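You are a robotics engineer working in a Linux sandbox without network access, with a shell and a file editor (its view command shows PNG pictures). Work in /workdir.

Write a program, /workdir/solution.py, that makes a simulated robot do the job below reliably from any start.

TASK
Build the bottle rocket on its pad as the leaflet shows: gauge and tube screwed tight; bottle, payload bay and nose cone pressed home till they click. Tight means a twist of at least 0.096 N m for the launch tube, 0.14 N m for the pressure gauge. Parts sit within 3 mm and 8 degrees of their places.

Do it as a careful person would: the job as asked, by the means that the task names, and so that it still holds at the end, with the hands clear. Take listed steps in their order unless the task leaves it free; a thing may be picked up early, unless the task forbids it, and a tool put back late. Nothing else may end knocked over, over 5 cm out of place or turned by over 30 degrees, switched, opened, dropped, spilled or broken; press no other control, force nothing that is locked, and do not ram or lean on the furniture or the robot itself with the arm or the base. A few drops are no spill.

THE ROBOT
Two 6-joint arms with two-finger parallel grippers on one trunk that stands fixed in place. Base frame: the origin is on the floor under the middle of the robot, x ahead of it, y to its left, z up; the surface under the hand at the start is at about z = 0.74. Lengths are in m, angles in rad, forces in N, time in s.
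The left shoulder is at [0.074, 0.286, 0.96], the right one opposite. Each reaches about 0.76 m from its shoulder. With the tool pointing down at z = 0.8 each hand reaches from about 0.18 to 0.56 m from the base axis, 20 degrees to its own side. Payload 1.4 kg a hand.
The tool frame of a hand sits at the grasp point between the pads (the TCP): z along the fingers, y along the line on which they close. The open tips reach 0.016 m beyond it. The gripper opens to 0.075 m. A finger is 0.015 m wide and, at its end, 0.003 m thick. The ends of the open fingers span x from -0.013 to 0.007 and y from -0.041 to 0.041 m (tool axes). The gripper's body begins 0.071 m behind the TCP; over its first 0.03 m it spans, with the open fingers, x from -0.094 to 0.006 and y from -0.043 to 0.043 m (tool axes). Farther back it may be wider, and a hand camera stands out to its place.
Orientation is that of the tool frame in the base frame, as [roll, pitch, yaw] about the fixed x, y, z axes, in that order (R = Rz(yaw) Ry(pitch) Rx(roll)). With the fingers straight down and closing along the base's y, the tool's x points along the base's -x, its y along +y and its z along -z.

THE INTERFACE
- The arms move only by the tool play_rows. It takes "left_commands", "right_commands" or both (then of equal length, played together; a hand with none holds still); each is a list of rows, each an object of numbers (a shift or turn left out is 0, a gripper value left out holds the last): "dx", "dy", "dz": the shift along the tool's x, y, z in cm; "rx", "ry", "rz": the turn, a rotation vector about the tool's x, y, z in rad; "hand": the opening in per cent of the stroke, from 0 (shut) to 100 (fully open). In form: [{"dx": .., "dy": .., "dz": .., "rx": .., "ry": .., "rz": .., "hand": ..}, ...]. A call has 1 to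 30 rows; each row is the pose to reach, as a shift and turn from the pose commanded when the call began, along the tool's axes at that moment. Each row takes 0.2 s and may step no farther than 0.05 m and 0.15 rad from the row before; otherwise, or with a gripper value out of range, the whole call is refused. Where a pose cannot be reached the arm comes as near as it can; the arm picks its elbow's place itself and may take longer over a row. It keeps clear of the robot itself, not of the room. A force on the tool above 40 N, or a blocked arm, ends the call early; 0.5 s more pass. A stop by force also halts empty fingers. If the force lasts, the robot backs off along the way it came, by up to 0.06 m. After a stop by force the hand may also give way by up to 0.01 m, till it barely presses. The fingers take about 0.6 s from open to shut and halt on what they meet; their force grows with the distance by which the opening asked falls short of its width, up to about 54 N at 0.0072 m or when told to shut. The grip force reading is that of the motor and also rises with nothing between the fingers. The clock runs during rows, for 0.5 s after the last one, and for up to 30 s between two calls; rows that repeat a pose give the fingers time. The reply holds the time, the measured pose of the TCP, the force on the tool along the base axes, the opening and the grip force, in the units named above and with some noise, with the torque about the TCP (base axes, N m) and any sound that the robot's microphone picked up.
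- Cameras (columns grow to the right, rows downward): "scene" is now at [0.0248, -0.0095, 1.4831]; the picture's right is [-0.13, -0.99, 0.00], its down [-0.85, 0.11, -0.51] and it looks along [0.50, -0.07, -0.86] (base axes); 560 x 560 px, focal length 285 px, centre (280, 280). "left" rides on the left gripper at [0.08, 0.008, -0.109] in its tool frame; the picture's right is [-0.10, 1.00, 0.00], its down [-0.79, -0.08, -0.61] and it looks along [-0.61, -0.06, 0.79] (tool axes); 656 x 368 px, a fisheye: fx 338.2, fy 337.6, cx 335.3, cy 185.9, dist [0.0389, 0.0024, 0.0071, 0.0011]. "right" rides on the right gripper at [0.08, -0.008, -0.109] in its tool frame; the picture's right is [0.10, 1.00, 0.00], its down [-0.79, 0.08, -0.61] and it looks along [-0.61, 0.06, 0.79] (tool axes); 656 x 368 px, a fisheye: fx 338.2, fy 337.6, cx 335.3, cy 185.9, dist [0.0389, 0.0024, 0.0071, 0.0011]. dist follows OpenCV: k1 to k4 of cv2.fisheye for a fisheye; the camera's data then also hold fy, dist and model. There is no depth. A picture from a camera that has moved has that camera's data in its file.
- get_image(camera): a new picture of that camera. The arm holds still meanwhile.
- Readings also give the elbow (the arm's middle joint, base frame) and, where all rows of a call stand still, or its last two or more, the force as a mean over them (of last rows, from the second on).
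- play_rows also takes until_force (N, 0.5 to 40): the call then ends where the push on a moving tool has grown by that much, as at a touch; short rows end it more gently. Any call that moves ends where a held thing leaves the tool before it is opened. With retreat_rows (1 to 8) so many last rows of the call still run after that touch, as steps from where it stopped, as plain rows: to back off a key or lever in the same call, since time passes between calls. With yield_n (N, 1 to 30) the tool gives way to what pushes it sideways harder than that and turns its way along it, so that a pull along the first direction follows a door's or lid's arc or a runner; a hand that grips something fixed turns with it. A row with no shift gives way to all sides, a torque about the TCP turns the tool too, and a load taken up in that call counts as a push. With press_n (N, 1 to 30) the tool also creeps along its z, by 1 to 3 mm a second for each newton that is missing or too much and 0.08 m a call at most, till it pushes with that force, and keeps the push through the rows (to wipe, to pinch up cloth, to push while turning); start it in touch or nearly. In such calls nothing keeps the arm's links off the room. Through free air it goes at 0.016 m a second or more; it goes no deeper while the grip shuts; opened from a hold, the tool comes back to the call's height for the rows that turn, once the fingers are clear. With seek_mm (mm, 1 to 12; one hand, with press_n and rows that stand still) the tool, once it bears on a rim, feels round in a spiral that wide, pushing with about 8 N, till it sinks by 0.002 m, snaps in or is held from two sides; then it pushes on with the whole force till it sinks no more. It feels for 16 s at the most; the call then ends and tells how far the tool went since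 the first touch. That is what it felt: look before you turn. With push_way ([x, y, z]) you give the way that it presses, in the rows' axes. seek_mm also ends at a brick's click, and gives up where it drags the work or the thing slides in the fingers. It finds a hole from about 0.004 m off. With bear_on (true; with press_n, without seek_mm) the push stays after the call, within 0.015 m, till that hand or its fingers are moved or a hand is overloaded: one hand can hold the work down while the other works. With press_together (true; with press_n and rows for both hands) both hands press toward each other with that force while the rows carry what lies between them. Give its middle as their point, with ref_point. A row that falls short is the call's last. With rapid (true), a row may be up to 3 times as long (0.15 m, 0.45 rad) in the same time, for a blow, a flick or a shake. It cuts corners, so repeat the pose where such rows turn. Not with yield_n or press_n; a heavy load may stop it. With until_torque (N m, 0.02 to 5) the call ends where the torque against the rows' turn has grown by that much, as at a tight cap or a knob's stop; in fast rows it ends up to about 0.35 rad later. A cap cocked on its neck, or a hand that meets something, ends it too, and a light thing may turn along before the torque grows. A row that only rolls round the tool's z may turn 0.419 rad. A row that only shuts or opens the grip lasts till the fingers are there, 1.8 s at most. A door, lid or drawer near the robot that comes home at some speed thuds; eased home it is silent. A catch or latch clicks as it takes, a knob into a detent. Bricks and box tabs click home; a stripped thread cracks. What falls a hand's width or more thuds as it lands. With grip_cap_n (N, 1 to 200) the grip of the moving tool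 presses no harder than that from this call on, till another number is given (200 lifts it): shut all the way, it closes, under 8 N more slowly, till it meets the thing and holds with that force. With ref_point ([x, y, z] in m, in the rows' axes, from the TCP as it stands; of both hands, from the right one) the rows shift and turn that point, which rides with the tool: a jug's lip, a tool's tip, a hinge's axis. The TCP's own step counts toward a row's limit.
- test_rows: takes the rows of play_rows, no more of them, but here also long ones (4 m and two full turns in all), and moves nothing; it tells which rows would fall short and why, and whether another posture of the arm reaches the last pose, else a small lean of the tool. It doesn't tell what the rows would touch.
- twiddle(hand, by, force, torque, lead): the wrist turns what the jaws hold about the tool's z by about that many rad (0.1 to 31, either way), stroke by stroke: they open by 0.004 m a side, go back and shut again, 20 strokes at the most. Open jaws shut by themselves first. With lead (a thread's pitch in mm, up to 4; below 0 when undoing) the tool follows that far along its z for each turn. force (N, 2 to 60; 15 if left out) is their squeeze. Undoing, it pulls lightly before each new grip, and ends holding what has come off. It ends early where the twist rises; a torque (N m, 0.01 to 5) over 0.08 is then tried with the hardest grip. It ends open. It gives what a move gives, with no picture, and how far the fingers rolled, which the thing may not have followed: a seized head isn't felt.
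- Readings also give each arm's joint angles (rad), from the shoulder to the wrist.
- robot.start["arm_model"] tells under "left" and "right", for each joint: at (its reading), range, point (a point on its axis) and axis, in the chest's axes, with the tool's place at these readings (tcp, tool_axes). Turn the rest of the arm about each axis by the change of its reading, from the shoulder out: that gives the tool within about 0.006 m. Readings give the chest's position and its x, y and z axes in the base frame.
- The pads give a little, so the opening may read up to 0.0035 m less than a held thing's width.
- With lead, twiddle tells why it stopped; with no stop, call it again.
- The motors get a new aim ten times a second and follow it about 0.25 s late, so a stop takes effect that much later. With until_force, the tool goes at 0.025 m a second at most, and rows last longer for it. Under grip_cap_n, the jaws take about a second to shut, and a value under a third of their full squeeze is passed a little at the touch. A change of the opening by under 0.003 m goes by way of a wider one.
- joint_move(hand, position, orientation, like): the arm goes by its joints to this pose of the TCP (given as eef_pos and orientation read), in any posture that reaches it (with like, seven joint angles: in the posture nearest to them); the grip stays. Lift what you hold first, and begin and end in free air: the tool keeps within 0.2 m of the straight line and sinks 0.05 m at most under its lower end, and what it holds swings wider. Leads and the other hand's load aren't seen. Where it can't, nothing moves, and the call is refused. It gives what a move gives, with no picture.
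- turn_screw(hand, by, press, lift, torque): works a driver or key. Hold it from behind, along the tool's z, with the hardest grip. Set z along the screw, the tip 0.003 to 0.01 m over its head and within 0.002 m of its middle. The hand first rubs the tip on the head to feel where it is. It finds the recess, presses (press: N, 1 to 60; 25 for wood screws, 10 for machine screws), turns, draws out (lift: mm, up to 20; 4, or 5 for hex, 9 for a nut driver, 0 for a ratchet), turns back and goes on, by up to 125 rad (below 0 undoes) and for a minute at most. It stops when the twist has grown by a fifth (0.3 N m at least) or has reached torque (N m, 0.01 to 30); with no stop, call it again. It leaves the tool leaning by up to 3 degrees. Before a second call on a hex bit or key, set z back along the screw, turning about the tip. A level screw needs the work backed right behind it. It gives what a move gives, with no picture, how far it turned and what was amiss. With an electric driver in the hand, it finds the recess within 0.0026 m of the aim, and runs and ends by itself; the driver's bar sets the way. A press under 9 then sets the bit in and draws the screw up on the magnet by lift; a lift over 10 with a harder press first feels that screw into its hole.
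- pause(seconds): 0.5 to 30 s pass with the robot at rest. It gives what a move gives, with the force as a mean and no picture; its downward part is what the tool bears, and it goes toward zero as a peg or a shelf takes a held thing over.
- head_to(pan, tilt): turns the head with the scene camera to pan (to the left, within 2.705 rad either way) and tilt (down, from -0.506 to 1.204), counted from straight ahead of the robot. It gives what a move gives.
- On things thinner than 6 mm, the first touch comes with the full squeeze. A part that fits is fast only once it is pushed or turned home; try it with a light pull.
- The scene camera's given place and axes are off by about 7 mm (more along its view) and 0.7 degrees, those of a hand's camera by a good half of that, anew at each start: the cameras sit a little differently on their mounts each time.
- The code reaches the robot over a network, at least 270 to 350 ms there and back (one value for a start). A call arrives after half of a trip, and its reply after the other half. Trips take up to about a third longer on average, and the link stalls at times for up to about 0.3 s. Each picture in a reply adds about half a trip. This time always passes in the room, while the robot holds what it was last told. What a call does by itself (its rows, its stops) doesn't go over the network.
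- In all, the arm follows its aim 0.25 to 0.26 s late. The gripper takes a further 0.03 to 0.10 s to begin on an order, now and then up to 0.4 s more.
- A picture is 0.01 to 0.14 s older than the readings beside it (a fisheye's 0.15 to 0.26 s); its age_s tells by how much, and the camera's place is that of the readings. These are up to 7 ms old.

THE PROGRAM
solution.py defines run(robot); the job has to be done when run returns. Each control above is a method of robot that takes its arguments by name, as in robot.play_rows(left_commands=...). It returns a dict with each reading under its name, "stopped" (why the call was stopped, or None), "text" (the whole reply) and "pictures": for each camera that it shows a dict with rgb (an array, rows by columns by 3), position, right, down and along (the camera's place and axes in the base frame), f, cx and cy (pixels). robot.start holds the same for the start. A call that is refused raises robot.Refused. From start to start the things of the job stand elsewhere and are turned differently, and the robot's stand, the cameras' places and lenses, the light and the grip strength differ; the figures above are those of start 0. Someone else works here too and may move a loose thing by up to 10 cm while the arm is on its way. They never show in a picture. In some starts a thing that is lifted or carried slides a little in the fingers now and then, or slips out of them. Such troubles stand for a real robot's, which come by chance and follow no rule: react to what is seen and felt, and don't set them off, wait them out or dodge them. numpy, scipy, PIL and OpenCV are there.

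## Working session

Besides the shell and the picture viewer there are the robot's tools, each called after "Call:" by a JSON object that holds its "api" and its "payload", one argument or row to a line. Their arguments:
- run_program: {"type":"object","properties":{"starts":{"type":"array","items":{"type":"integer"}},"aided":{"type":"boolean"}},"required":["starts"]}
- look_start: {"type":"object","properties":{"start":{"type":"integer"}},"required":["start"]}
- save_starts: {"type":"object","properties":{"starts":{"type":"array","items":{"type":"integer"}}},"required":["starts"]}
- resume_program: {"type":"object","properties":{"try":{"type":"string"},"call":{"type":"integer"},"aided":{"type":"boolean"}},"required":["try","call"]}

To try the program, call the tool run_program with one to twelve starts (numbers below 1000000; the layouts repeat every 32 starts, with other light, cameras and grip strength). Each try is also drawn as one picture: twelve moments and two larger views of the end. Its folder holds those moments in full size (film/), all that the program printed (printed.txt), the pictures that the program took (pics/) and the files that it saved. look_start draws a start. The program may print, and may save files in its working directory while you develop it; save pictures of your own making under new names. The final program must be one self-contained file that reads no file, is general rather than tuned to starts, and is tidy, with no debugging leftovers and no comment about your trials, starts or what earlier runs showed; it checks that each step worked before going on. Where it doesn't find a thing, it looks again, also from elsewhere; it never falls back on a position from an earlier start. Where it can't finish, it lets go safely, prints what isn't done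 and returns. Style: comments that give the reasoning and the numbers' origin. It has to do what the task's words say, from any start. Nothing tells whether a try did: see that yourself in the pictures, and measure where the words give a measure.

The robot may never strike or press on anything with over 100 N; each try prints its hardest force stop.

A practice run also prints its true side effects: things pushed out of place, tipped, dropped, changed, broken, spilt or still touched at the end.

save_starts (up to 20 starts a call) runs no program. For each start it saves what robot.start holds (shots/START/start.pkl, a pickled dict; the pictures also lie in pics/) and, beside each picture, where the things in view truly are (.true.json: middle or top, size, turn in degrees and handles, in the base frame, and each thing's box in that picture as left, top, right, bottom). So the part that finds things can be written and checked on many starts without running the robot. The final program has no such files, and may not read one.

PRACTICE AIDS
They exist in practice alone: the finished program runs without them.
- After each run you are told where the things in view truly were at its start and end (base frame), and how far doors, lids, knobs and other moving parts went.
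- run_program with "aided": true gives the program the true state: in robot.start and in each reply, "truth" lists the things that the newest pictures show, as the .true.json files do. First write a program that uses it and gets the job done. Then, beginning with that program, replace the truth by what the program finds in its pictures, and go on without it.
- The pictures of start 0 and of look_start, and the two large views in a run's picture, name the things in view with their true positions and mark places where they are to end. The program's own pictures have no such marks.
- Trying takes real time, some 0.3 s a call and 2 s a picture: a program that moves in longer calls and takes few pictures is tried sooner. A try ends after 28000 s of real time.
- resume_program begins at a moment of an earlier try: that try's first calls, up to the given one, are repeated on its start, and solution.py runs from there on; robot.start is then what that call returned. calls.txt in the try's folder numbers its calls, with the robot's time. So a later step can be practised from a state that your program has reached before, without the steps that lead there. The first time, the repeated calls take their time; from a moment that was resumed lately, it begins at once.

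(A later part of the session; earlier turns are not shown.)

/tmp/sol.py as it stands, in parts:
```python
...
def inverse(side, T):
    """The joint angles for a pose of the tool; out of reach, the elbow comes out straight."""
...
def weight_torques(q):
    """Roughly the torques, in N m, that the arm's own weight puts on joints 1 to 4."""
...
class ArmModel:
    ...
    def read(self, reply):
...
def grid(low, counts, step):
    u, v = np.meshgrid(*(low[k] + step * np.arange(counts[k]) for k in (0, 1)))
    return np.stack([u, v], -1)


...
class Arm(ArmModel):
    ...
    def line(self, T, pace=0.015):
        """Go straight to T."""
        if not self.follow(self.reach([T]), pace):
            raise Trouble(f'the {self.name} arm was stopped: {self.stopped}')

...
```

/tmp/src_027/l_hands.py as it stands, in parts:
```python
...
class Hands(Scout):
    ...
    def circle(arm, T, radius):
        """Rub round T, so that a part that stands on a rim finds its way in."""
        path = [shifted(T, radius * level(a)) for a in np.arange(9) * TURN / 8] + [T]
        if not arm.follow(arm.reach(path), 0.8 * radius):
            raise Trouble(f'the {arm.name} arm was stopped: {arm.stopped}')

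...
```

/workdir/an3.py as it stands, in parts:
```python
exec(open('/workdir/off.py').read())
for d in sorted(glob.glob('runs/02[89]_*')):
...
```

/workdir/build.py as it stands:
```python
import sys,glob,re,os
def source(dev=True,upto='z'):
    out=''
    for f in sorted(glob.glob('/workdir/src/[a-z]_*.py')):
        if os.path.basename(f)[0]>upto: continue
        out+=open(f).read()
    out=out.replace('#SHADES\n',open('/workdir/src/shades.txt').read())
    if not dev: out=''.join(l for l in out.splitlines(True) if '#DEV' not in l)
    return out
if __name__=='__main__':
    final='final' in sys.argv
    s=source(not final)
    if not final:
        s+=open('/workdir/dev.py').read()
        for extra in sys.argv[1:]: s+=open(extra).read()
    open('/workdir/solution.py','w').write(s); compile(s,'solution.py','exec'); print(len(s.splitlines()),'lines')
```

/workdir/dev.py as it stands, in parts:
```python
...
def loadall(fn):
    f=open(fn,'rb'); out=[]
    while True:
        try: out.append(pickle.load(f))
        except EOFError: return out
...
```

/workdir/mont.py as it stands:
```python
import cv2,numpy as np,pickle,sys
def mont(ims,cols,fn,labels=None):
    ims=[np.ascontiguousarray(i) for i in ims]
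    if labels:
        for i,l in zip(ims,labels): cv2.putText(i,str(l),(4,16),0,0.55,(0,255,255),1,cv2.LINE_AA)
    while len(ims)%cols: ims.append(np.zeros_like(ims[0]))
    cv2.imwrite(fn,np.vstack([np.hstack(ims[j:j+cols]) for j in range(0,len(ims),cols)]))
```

```bash
cd /workdir && awk -F'[][]' '$2>=456 && $2<=900' runs/029_start3/log.txt | cut -c1-150 | grep -v "^\[[0-9]*\] mark" | head -170
```

```text
[456] look r | seal nan e[ -2.9   2.3 -72.5] t0/139
[456] confirm seal [0.  0.  0.7] lean 0.0
[456] === collar
[456] leg 2.6 right tilt 30 goal
[459] look r | collar 0.97 e[-2.  -0.4 -0. ] t0/0
[464] look r | collar 0.96 e[-2.  -0.3 -0. ] t0/0
[467] gap 47.7
[469] look r | collar 0.93 e[-1.8  0.4  0.9] t1/1
[469] leg 2.5 right tilt 30 goal
[471] look r | collar 0.92 e[-0.   0.9  0.5] t0/1 | tube nan e[ 0.2  1.4 -0.4] t0/0
[476] helper worth 2.3 far 0.25
[478] look l | collar 0.89 e[-1.2  2.5  1.3] t1/1 | tube nan e[ 0.2  1.4 -0.4] t0/0
[479] look r | collar 0.94 e[-0.2  1.4  0.9] t1/1 | tube nan e[ 0.2  1.4 -0.4] t0/0
[482] look l | collar 0.88 e[-0.2  1.   0.1] t0/0 | tube nan e[ 0.2  1.4 -0.4] t0/0
[483] look r | collar 0.94 e[0.  0.8 0. ] t0/0 | tube nan e[ 0.2  1.4 -0.4] t0/0
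[487] aligned collar in 5 aside [0. 0. 0.] miss [ 0.  -0.1] turn [0.  0.  0.3] h 27.9
[488]   to 21.0 h 21.7 off [ 2.5  1.7 -0.   0.3 -0.6 -0.2] F [ 0.3 -0.6  1.2] 
[489]   to 12.0 h 19.0 off [ 4.5  3.7 -0.1  0.7 -1.2 -0.2] F [1.2 1.  1. ] 
[490]   press h 18.8 off [ 4.1  3.7 -0.   0.5 -1.1 -0.1] F [-1.4 -1.3  2.8] 
[493] look l | collar 0.87 e[1.1 0.5 0.5] t2/3 | tube nan e[ 0.2  1.4 -0.4] t0/0
[494] look r | collar 0.95 e[0.5 0.9 0.5] t2/3 | tube nan e[ 0.2  1.4 -0.4] t0/0
[497] look l | collar 0.88 e[0.3 1.7 1.4] t1/2 | tube nan e[ 0.2  1.4 -0.4] t0/0
[498] look r | collar 0.96 e[0.1 1.6 0.1] t1/2 | tube nan e[ 0.2  1.4 -0.4] t0/0
[500] aligned collar in 3 aside [0. 0. 0.] miss [ 0.4 -0.2] turn [ 0.  -0.   0.1] h 23.5
[501]   to 21.0 h 20.9 off [ 2.1  0.9 -0.   0.5 -0.7 -0.1] F [-0.6 -0.1  1.5] 
[502]   to 12.0 h 18.3 off [ 2.3  0.8 -0.1  0.6 -1.1 -0.2] F [-0.4 -0.2  1.7] 
[503]   press h 9.7 off [ 0.2 -0.7 -0.   0.4 -0.3  0.1] F [-0.2  1.   0.3] 
[504]   press h 1.3 off [ 0.4 -0.5 -0.   0.4 -0.3  0.2] F [0.4 0.2 1.1] 
[505]   press h 0.6 off [ 1.2  0.  -0.   0.5 -0.5  0. ] F [ 0.4 -0.8  4.1] 
[509] look l | collar 0.90 e[1.  1.3 1.3] t0/0
[510] look r | collar 0.96 e[1.1 0.9 0.7] t0/0
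[510] confirm collar [ 0.8 -0.3  0.6] lean 0.3
[510] === can
[510] leg 2.5 right tilt 30 goal
[513] look r | can 0.98 e[-3.1  0.   0.5] t0/0
[520] look r | can 0.96 e[-3.1  0.   0.5] t0/0
[526] gap 59.2
[528] look r | can 0.96 e[-2.1  1.1  0.6] t1/1
[528] leg 2.5 right tilt 31 goal
[530] look r | can 0.98 e[0.1 0.9 0.3] t0/0 | collar nan e[0.2 0.7 0.1] t0/0
[534] helper worth 2.3 far 0.25
[536] look l | can 0.86 e[-0.7  2.   0.6] t1/1 | collar 0.91 e[0.2 0.8 0.1] t0/0
[537] look r | can 0.98 e[0.  1.3 0.4] t0/1 | collar nan e[0.3 0.9 0.2] t0/0
[540] look l | can 0.91 e[0.4 0.8 0.3] t0/0 | collar 0.93 e[0.3 1.  0.2] t0/0
[541] look r | can 0.94 e[0.1 0.8 0.3] t0/0 | collar nan e[0.4 0.9 0.2] t0/0
[544] aligned can in 4 aside [0. 0. 0.] miss [0.1 0.1] turn [-0.   0.  -0.1] h 6.7
[545]   to 1.0 h -0.1 off [-0.2  0.1 -0.   0.3 -0.4  0.1] F [-0.1  0.1 -0.1] 
[546]   to -2.0 h -0.5 off [ 0.7 -0.9 -0.   0.4 -0.5 -0.1] F [-3.4 -0.9  1.8] 
[547]   press h -0.8 off [ 0.3  0.3 -0.   0.3 -0.4 -0. ] F [0.8 0.2 3.8] 
[551] look l | can 0.92 e[0.1 1.5 0.8] t1/0
[552] look r | can 0.95 e[0.3 1.4 0.9] t1/0
[552] confirm can [0.5 0.5 0.2] lean 0.5
[552] === fin
[552] leg 4.8 right tilt 40 goal
[552] turn can -22
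[555] look r | can 0.94 e[-0.4  0.9  0.9] t0/0
[560] look r | can 0.90 e[-0.3  0.9  1. ] t0/0
[563] gap 59.2
[569] look r | can 0.92 e[-0.3  1.   1.3] t0/0
[569] confirm can [0.1 0.  0.5] lean 0.2
[569] leg 3.4 right tilt 30 goal
[571] look r | fin 0.92 e[ 0.6 -2.   0.4] t0/0
[576] look r | fin 0.94 e[ 0.6 -2.   0.4] t0/0
[580] gap 3.5
[582] look r | fin 0.91 e[ 1.  -1.4  0.3] t1/1
[582] leg 3.4 right tilt 30 goal
[585] look r | can 0.79 e[-0.3  1.   0.8] t0/0 | fin 0.91 e[-0.6  0.4  1.3] t0/1
[587] helper worth 2.2 far 0.3
[589] look l | can 0.82 e[-0.2  1.   0.6] t0/0 | fin 0.67 e[-0.9  1.1  0.3] t0/0
[590] look r | can 0.76 e[-0.1  1.   0.6] t0/0 | fin 0.96 e[-0.8  0.1  0.4] t0/0
[593] look l | can 0.83 e[-0.1  1.   0.6] t0/0 | fin 0.67 e[-0.5  0.5  0.3] t0/0
[594] look r | can 0.76 e[-0.   1.   0.6] t0/0 | fin 0.94 e[-0.5  0.5  0.4] t0/0
[600] aligned fin in 7 aside [0. 0. 0.] miss [-0.2 -0.4] turn [ 0.1  0.1 -0.1] h 50.2
[601]   to 37.3 h 45.5 off [ 1.8  0.9 -0.3  0.1 -0.9  0. ] F [1.  1.6 1.9] 
[604] look l | can 0.79 e[0.  1.  0.6] t0/0 | fin 0.69 e[ 0.1 -0.4  0.7] t0/0
[605] look r | can 0.70 e[0.1 1.  0.6] t0/0 | fin 0.93 e[-0.1  0.2  0.8] t0/0
[608] look l | can 0.81 e[0.1 1.  0.6] t0/0 | fin 0.63 e[ 0.1 -0.2  0.2] t0/1
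[609] look r | can 0.72 e[0.1 1.  0.6] t0/0 | fin 0.94 e[0.1 0.3 0.3] t0/1
[610] aligned fin in 2 aside [0. 0. 0.] miss [-0.1  0. ] turn [ 0.2 -0.  -0. ] h 49.7
[611]   to 37.3 h 40.1 off [ 0.  -0.2 -0.1  0.  -0.1  0. ] F [3.4 3.6 0.1] 
[612]   to 28.3 h 34.2 off [ 0.3  0.1 -0.1  0.3 -0.4  0.1] F [-0.6  1.2  0. ] 
[613]   press h 27.1 off [-4.1  0.2  0.8  0.7  1.6 -0.1] F [ 0.  -0.7  0.2] 
[614]   press h 24.2 off [-3.8  0.7  0.8  1.   1.5 -0.1] F [ 0.  -0.2  1.6] 
[615]   press h 21.1 off [-3.5  0.6  0.8  1.   1.5 -0.2] F [ 0.  -0.3  1.4] 
[616]   press h 17.5 off [-3.3  0.7  0.8  0.9  1.6 -0.1] F [-0.5 -0.1  1.9] 
[617]   press h 13.1 off [-2.9  0.7  0.8  0.9  1.4 -0.1] F [-0.7 -0.9  0.6] 
[618]   press h 7.7 off [-2.8  0.   0.8  0.8  1.5 -0.2] F [-0.1  0.4  0.4] 
[619]   press h 4.2 off [-2.8  0.7  0.8  1.   1.5 -0.2] F [ 0.1 -0.8  1.5] 
[620]   press h -0.3 off [-2.8  0.8  0.8  0.8  1.5 -0.2] F [-0.5  0.4  2. ] 
[624] look l | fin 0.64 e[0.6 1.8 0.7] t1/1
[625] look r | fin 0.92 e[-0.2  0.9  0.3] t1/1
[625] confirm fin [1.4 1.3 1.2] lean 1.1
[625] === fin
[625] leg 3.9 right tilt 10 goal
[628] look r | fin 0.96 e[ 0.9 -1.5  0.2] t0/0
[636] look r | fin 0.77 e[ 0.9 -1.5  0.2] t0/0
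[638] gap 6.4
[640] TROUBLE the fin is not well between the fingers
[640] === fin
[646] leg 4.2 right tilt 10 goal
[648] look r | fin 0.95 e[ 1.3 -2.3 -6. ] t0/0
[653] look r | fin 0.78 e[ 1.1 -2.3 -6. ] t0/0
[655] gap 6.1
[657] TROUBLE the fin is not well between the fingers
[657] === fin
[663] leg 4.4 right tilt 20 goal
[665] look r | fin 0.95 e[ 0.8 -2.  -6. ] t0/0
[674] look r | fin 0.85 e[ 0.7 -2.  -6. ] t0/0
[676] gap 3.5
[678] look r | fin 0.82 e[ 1.8 -1.6 -4.5] t2/1
[678] leg 3.9 right tilt 19 goal
[680] look r | can 0.89 e[2.8 1.2 0.5] t0/0 | fin 0.89 e[-0.3  0.6 -3.9] t0/2
[682] helper worth 2.5 far 0.25
[684] look l | can 0.85 e[2.8 1.1 0.5] t0/0 | fin 0.77 e[ 0.5  0.7 -2.5] t2/2
[685] look r | can 0.88 e[2.8 1.1 0.5] t0/0 | fin 0.88 e[ 0.5  0.5 -2.6] t2/2
[688] look l | can 0.86 e[1.7 0.1 0.5] t0/0 | fin 0.81 e[ 0.5  1.3 -2. ] t1/1
[689] look r | can 0.89 e[1.7 0.2 0.5] t0/0 | fin 0.88 e[ 0.7  0.9 -1.2] t1/1
[695] aligned fin in 7 aside [0. 0. 0.] miss [-0.4  0.1] turn [ 0.2 -0.1  0. ] h 41.1
[696]   to 37.3 h 32.0 off [-0.4  0.1 -0.2  0.3 -0.1 -0. ] F [1.2 1.7 0.7] 
[697]   to 28.3 h 25.0 off [-0.3  0.3 -0.3  0.4 -0.3  0. ] F [1.1 0.7 1.2] 
[698]   to 19.3 h 18.6 off [-0.1 -0.3 -0.5  0.7 -0.5  0. ] F [3.5 1.6 1.3] 
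[699]   to 10.3 h 9.7 off [ 0.  -0.  -0.3  0.4 -0.4 -0.1] F [-0.6 -0.2  1.1] 
[700]   to 1.3 h 1.9 off [-0.1 -0.  -0.4  0.6 -0.5 -0. ] F [-0.2  0.6  0.7] 
[701]   to -2.0 h -1.8 off [ 0.1  0.4 -0.4  0.5 -0.5 -0. ] F [ 1.9 -0.3  1.2] 
[705] look l | fin 0.96 e[1.4 0.2 1. ] t1/1
[706] look r | fin 0.85 e[1.  0.4 0.9] t1/1
[706] confirm fin [-0.7 -0.   1.8] lean 1.0
[706] === fin
[706] leg 4.8 right tilt 40 goal
[709] look r | fin 0.96 e[1.2 0.2 0.2] t0/0
[714] look r | fin 0.93 e[1.2 0.2 0.2] t0/0
[716] gap 5.4
[718] look r | fin 0.93 e[1.3 0.9 0.9] t2/0
[718] leg 3.2 right tilt 38 goal
[720] look r | can nan e[0.7 0.2 0.5] t0/0 | fin 0.98 e[-1.1  2.   1.8] t0/3
[722] helper worth 2.3 far 0.25
[724] look l | can 0.82 e[0.7 0.2 0.5] t0/0 | fin 0.87 e[-0.6  1.8  0.9] t2/3
[725] look r | can nan e[0.7 0.2 0.5] t0/0 | fin 0.98 e[-0.1  1.7  0.9] t2/3
[728] look l | can 0.89 e[ 0.7  0.2 -0.5] t0/1 | fin 0.93 e[-0.2  1.5  1.5] t1/1
[729] look r | can nan e[ 0.7  0.2 -0.5] t0/1 | fin 0.94 e[-0.3  1.4  1.4] t1/1
[730] aligned fin in 2 aside [0. 0. 0.] miss [-0.2  0. ] turn [ 0.2  0.3 -0.3] h 45.3
[731]   to 37.3 h 42.9 off [ 5.1  3.5  0.9  1.1 -2.1  0.1] F [7.5 4.2 2.9] 
[734] look l | can 0.88 e[1.7 0.2 0.5] t0/0 | fin 0.91 e[-0.4  1.4  0.9] t0/1
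[735] look r | can nan e[1.7 0.2 0.6] t0/0 | fin 0.98 e[-0.1  1.2  1. ] t0/1
[738] look l | can 0.88 e[1.7 0.3 0.6] t0/0 | fin 0.93 e[-0.1  0.7  1.1] t1/1
[739] look r | can nan e[1.6 0.3 0.6] t0/0 | fin 0.96 e[-0.   0.6  1.1] t0/1
[741] aligned fin in 3 aside [0. 0. 0.] miss [ 0.1 -0.1] turn [ 0.1 -0.1 -0. ] h 46.0
[742]   to 37.3 h 43.1 off [ 5.   3.7  0.7  0.9 -1.5  0.1] F [3.6 1.6 2.8] 
[745] look l | can 0.90 e[0.6 0.3 0.6] t0/0 | fin 0.94 e[0.5 1.1 0.6] t0/1
[746] look r | can nan e[0.6 0.3 0.6] t0/0 | fin 0.96 e[0.2 1.1 0.7] t0/1
[749] look l | can 0.89 e[1.6 1.3 0.6] t0/0 | fin 0.93 e[0.9 0.9 0.6] t1/1
[750] look r | can nan e[1.6 1.3 0.6] t0/0 | fin 0.97 e[0.9 0.9 0.6] t0/1
[755] aligned fin in 6 aside [-0.5 -0.7  0. ] miss [-0.1 -0.1] turn [-0.3  0.4 -0.1] h 45.2
[756]   to 37.3 h 43.0 off [ 2.7  2.   0.6  0.9 -1.3  0.1] F [2.1 1.8 2.6] 
[759] look l | can 0.89 e[1.6 1.2 0.6] t0/0 | fin 0.91 e[-0.4  1.7  0.8] t0/0
[760] look r | can nan e[1.6 1.2 0.6] t0/0 | fin 0.96 e[-0.3  1.6  0.7] t0/0
[763] look l | can 0.88 e[1.6 1.2 0.6] t0/0 | fin 0.92 e[0.3 1.3 1.1] t1/1
[764] look r | can nan e[1.6 1.2 0.6] t0/0 | fin 0.91 e[-0.7  1.4  0.2] t1/0
[766] aligned fin in 3 aside [0.5 0.7 0. ] miss [-0.2  0. ] turn [ 0.2 -0.3 -0.1] h 45.3
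[767]   to 37.3 h 43.1 off [ 6.1  3.2  0.6  0.9 -1.3  0. ] F [-5.6 -2.5  1.6] 
[770] look l | can 0.86 e[1.5 1.2 0.6] t0/0 | fin 0.90 e[-0.4  2.6  1.6] t0/1
[771] look r | can nan e[1.5 1.2 0.6] t0/0 | fin 0.97 e[0.  2.3 1.5] t0/1
[774] look l | can 0.85 e[1.5 1.2 0.6] t0/0 | fin 0.93 e[0.4 2.8 1.3] t0/1
[775] look r | can nan e[1.5 1.2 0.6] t0/0 | fin 0.94 e[0.5 2.6 1.1] t0/1
[781] aligned fin in 7 aside [ 0.7 -0.5  0. ] miss [-0.3  0.4] turn [-0.2 -0.2  0. ] h 41.4
[782]   to 37.3 h 34.7 off [ 0.9 -0.9  0.1  0.3 -0.  -0.1] F [0.6 0.2 0.3] 
[783]   to 28.3 h 27.7 off [ 0.9 -0.1  0.2  0.4 -0.2 -0.1] F [0.9 0.2 0.4] 
[784]   to 19.3 h 18.7 off [ 1.1 -0.6  0.2  0.4 -0.1 -0. ] F [-0.4 -0.2  0.6] 
[785]   to 10.3 h 9.1 off [ 1.1 -0.4  0.1  0.3 -0.1 -0.2] F [-2.5 -1.2  1.1] 
[786]   to 1.3 h 1.2 off [ 1.3 -0.3  0.2  0.4 -0.1 -0. ] F [-0.8 -0.1  1. ] 
```

View /workdir/runs/029_start3/film.png

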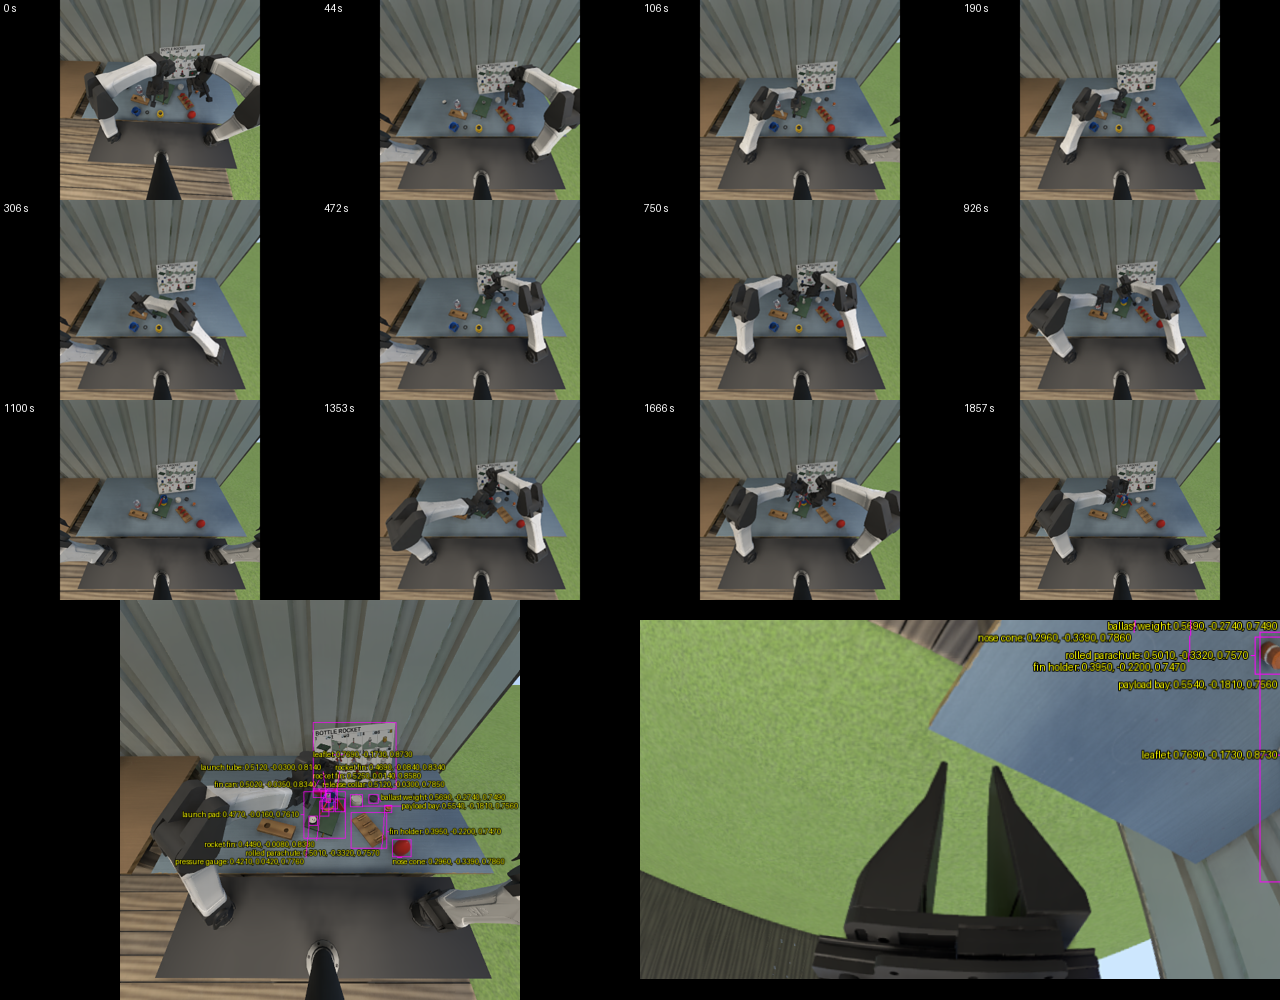

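```bash
cd /workdir && export OMP_NUM_THREADS=1 OPENBLAS_NUM_THREADS=1; cat > an4.py <<'EOF'
exec(open('/workdir/off.py').read())
import matplotlib; matplotlib.use('Agg'); import matplotlib.pyplot as plt
sets=[('029_start3','right'),('029_start6','left'),('029_start2','left'),('029_start8','right')]
fig,ax=plt.subplots(len(sets),6,figsize=(19,11))
for row,(r,a) in zip(ax,sets):
    M=[m for m in loadall(f'runs/{r}/moves.pkl') if m['arm']==a]; side=1 if a=='left' else -1
    q=np.array([m['q'] for m in M]); c=np.array([inverse(side,m['cmd']) for m in M]); ok=np.array([not m['stopped'] for m in M])[1:]
    dq=np.diff(q,axis=0); lag=(c-q)[1:]
    for j in range(6):
        x=np.arcsinh(dq[ok,j]/0.002)
        row[j].scatter(x,lag[ok,j]*1e3,s=5,c=weight_torques(q[1:][ok])[:,0]); row[j].set_ylim(-30,30); row[j].grid(); row[j].set_title(f'{r} {a} j{j}',fontsize=9)
plt.tight_layout(); plt.savefig('v/a.png',dpi=80)
EOF
python3 an4.py
```

```text
Traceback (most recent call last):
  File "/workdir/an4.py", line 2, in <module>
    import matplotlib; matplotlib.use('Agg'); import matplotlib.pyplot as plt
    ^^^^^^^^^^^^^^^^^
ModuleNotFoundError: No module named 'matplotlib'
```

View /workdir/v/a.png

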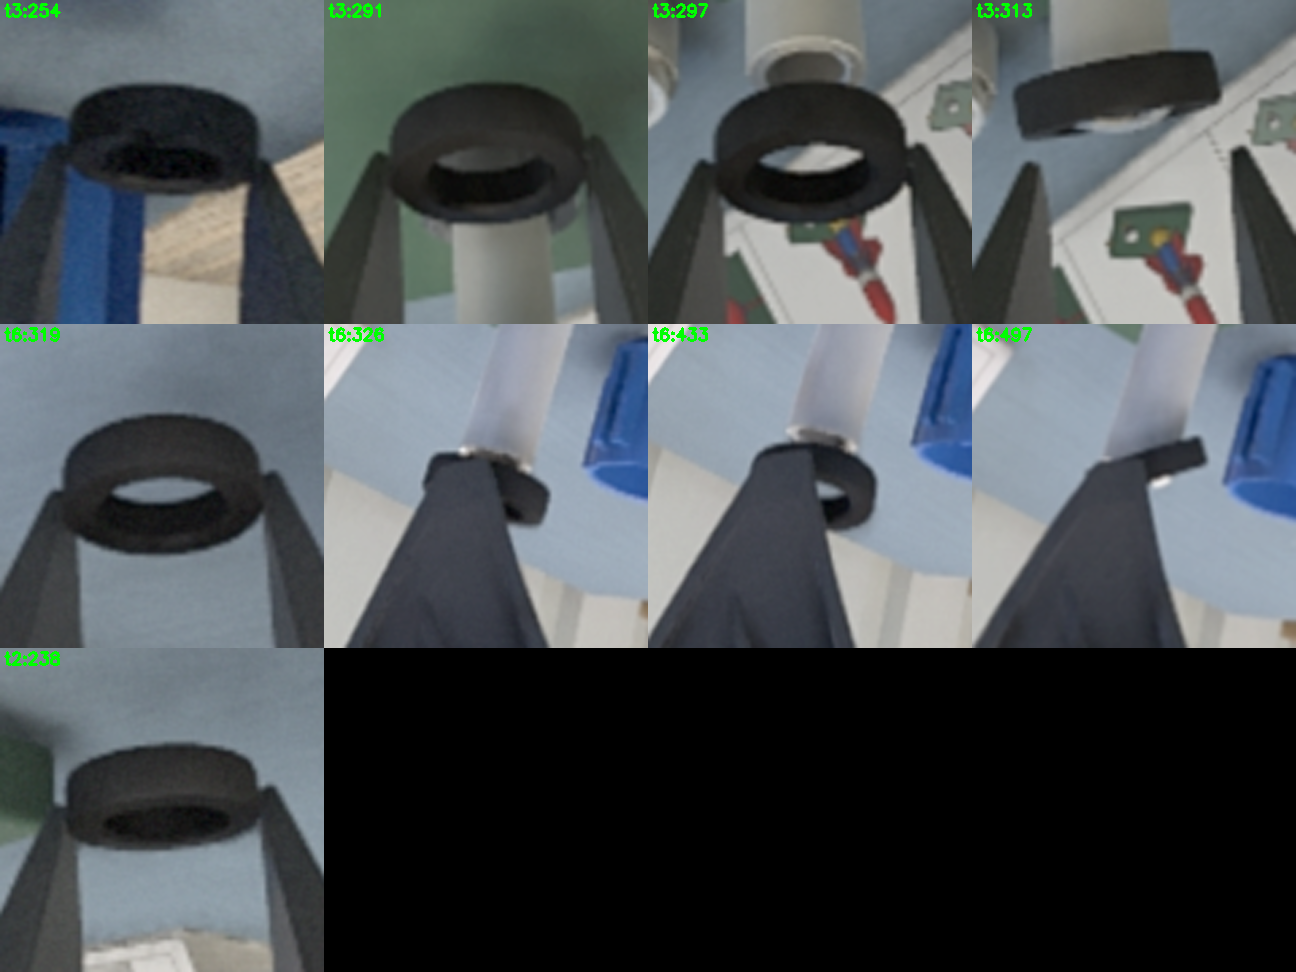

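```bash
cd /workdir && export OMP_NUM_THREADS=1 OPENBLAS_NUM_THREADS=1; cat > an4.py <<'EOF'
exec(open('/workdir/off.py').read())
sets=[('029_start3','right'),('029_start6','left'),('029_start2','left'),('029_start8','right')]
rows=[]
for r,a in sets:
    M=[m for m in loadall(f'runs/{r}/moves.pkl') if m['arm']==a]; side=1 if a=='left' else -1
    q=np.array([m['q'] for m in M]); c=np.array([inverse(side,m['cmd']) for m in M]); ok=np.array([not m['stopped'] for m in M])[1:]
    dq=np.diff(q,axis=0); lag=(c-q)[1:]; row=[]; tq=weight_torques(q[1:])[:,0]
    for j in range(6):
        im=np.full((260,250,3),255,np.uint8)
        for y in range(-20,21,5): cv2.line(im,(0,130-6*y),(250,130-6*y),(0,0,0) if y==0 else (220,220,220),1)
        for x in (-1,-.1,-.01,-.001,0,.001,.01,.1,1): u=int(125+16*np.arcsinh(x/.002)); cv2.line(im,(u,0),(u,260),(220,220,220),1)
        for x,y,t in zip(np.arcsinh(dq[ok,j]/0.002),lag[ok,j]*1e3,tq[ok]): cv2.circle(im,(int(125+16*x),int(130-6*y)),1,(int(255-t*22),0,int(t*22)),-1)
        cv2.putText(im,f'{r[4:]} {a} j{j}',(3,12),0,.4,(0,120,0),1); cv2.rectangle(im,(0,0),(249,259),(0,0,0),1); row.append(im)
    rows.append(np.hstack(row))
cv2.imwrite('v/a.png',np.vstack(rows))
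EOF
python3 an4.py
```

```text
(no output)
```

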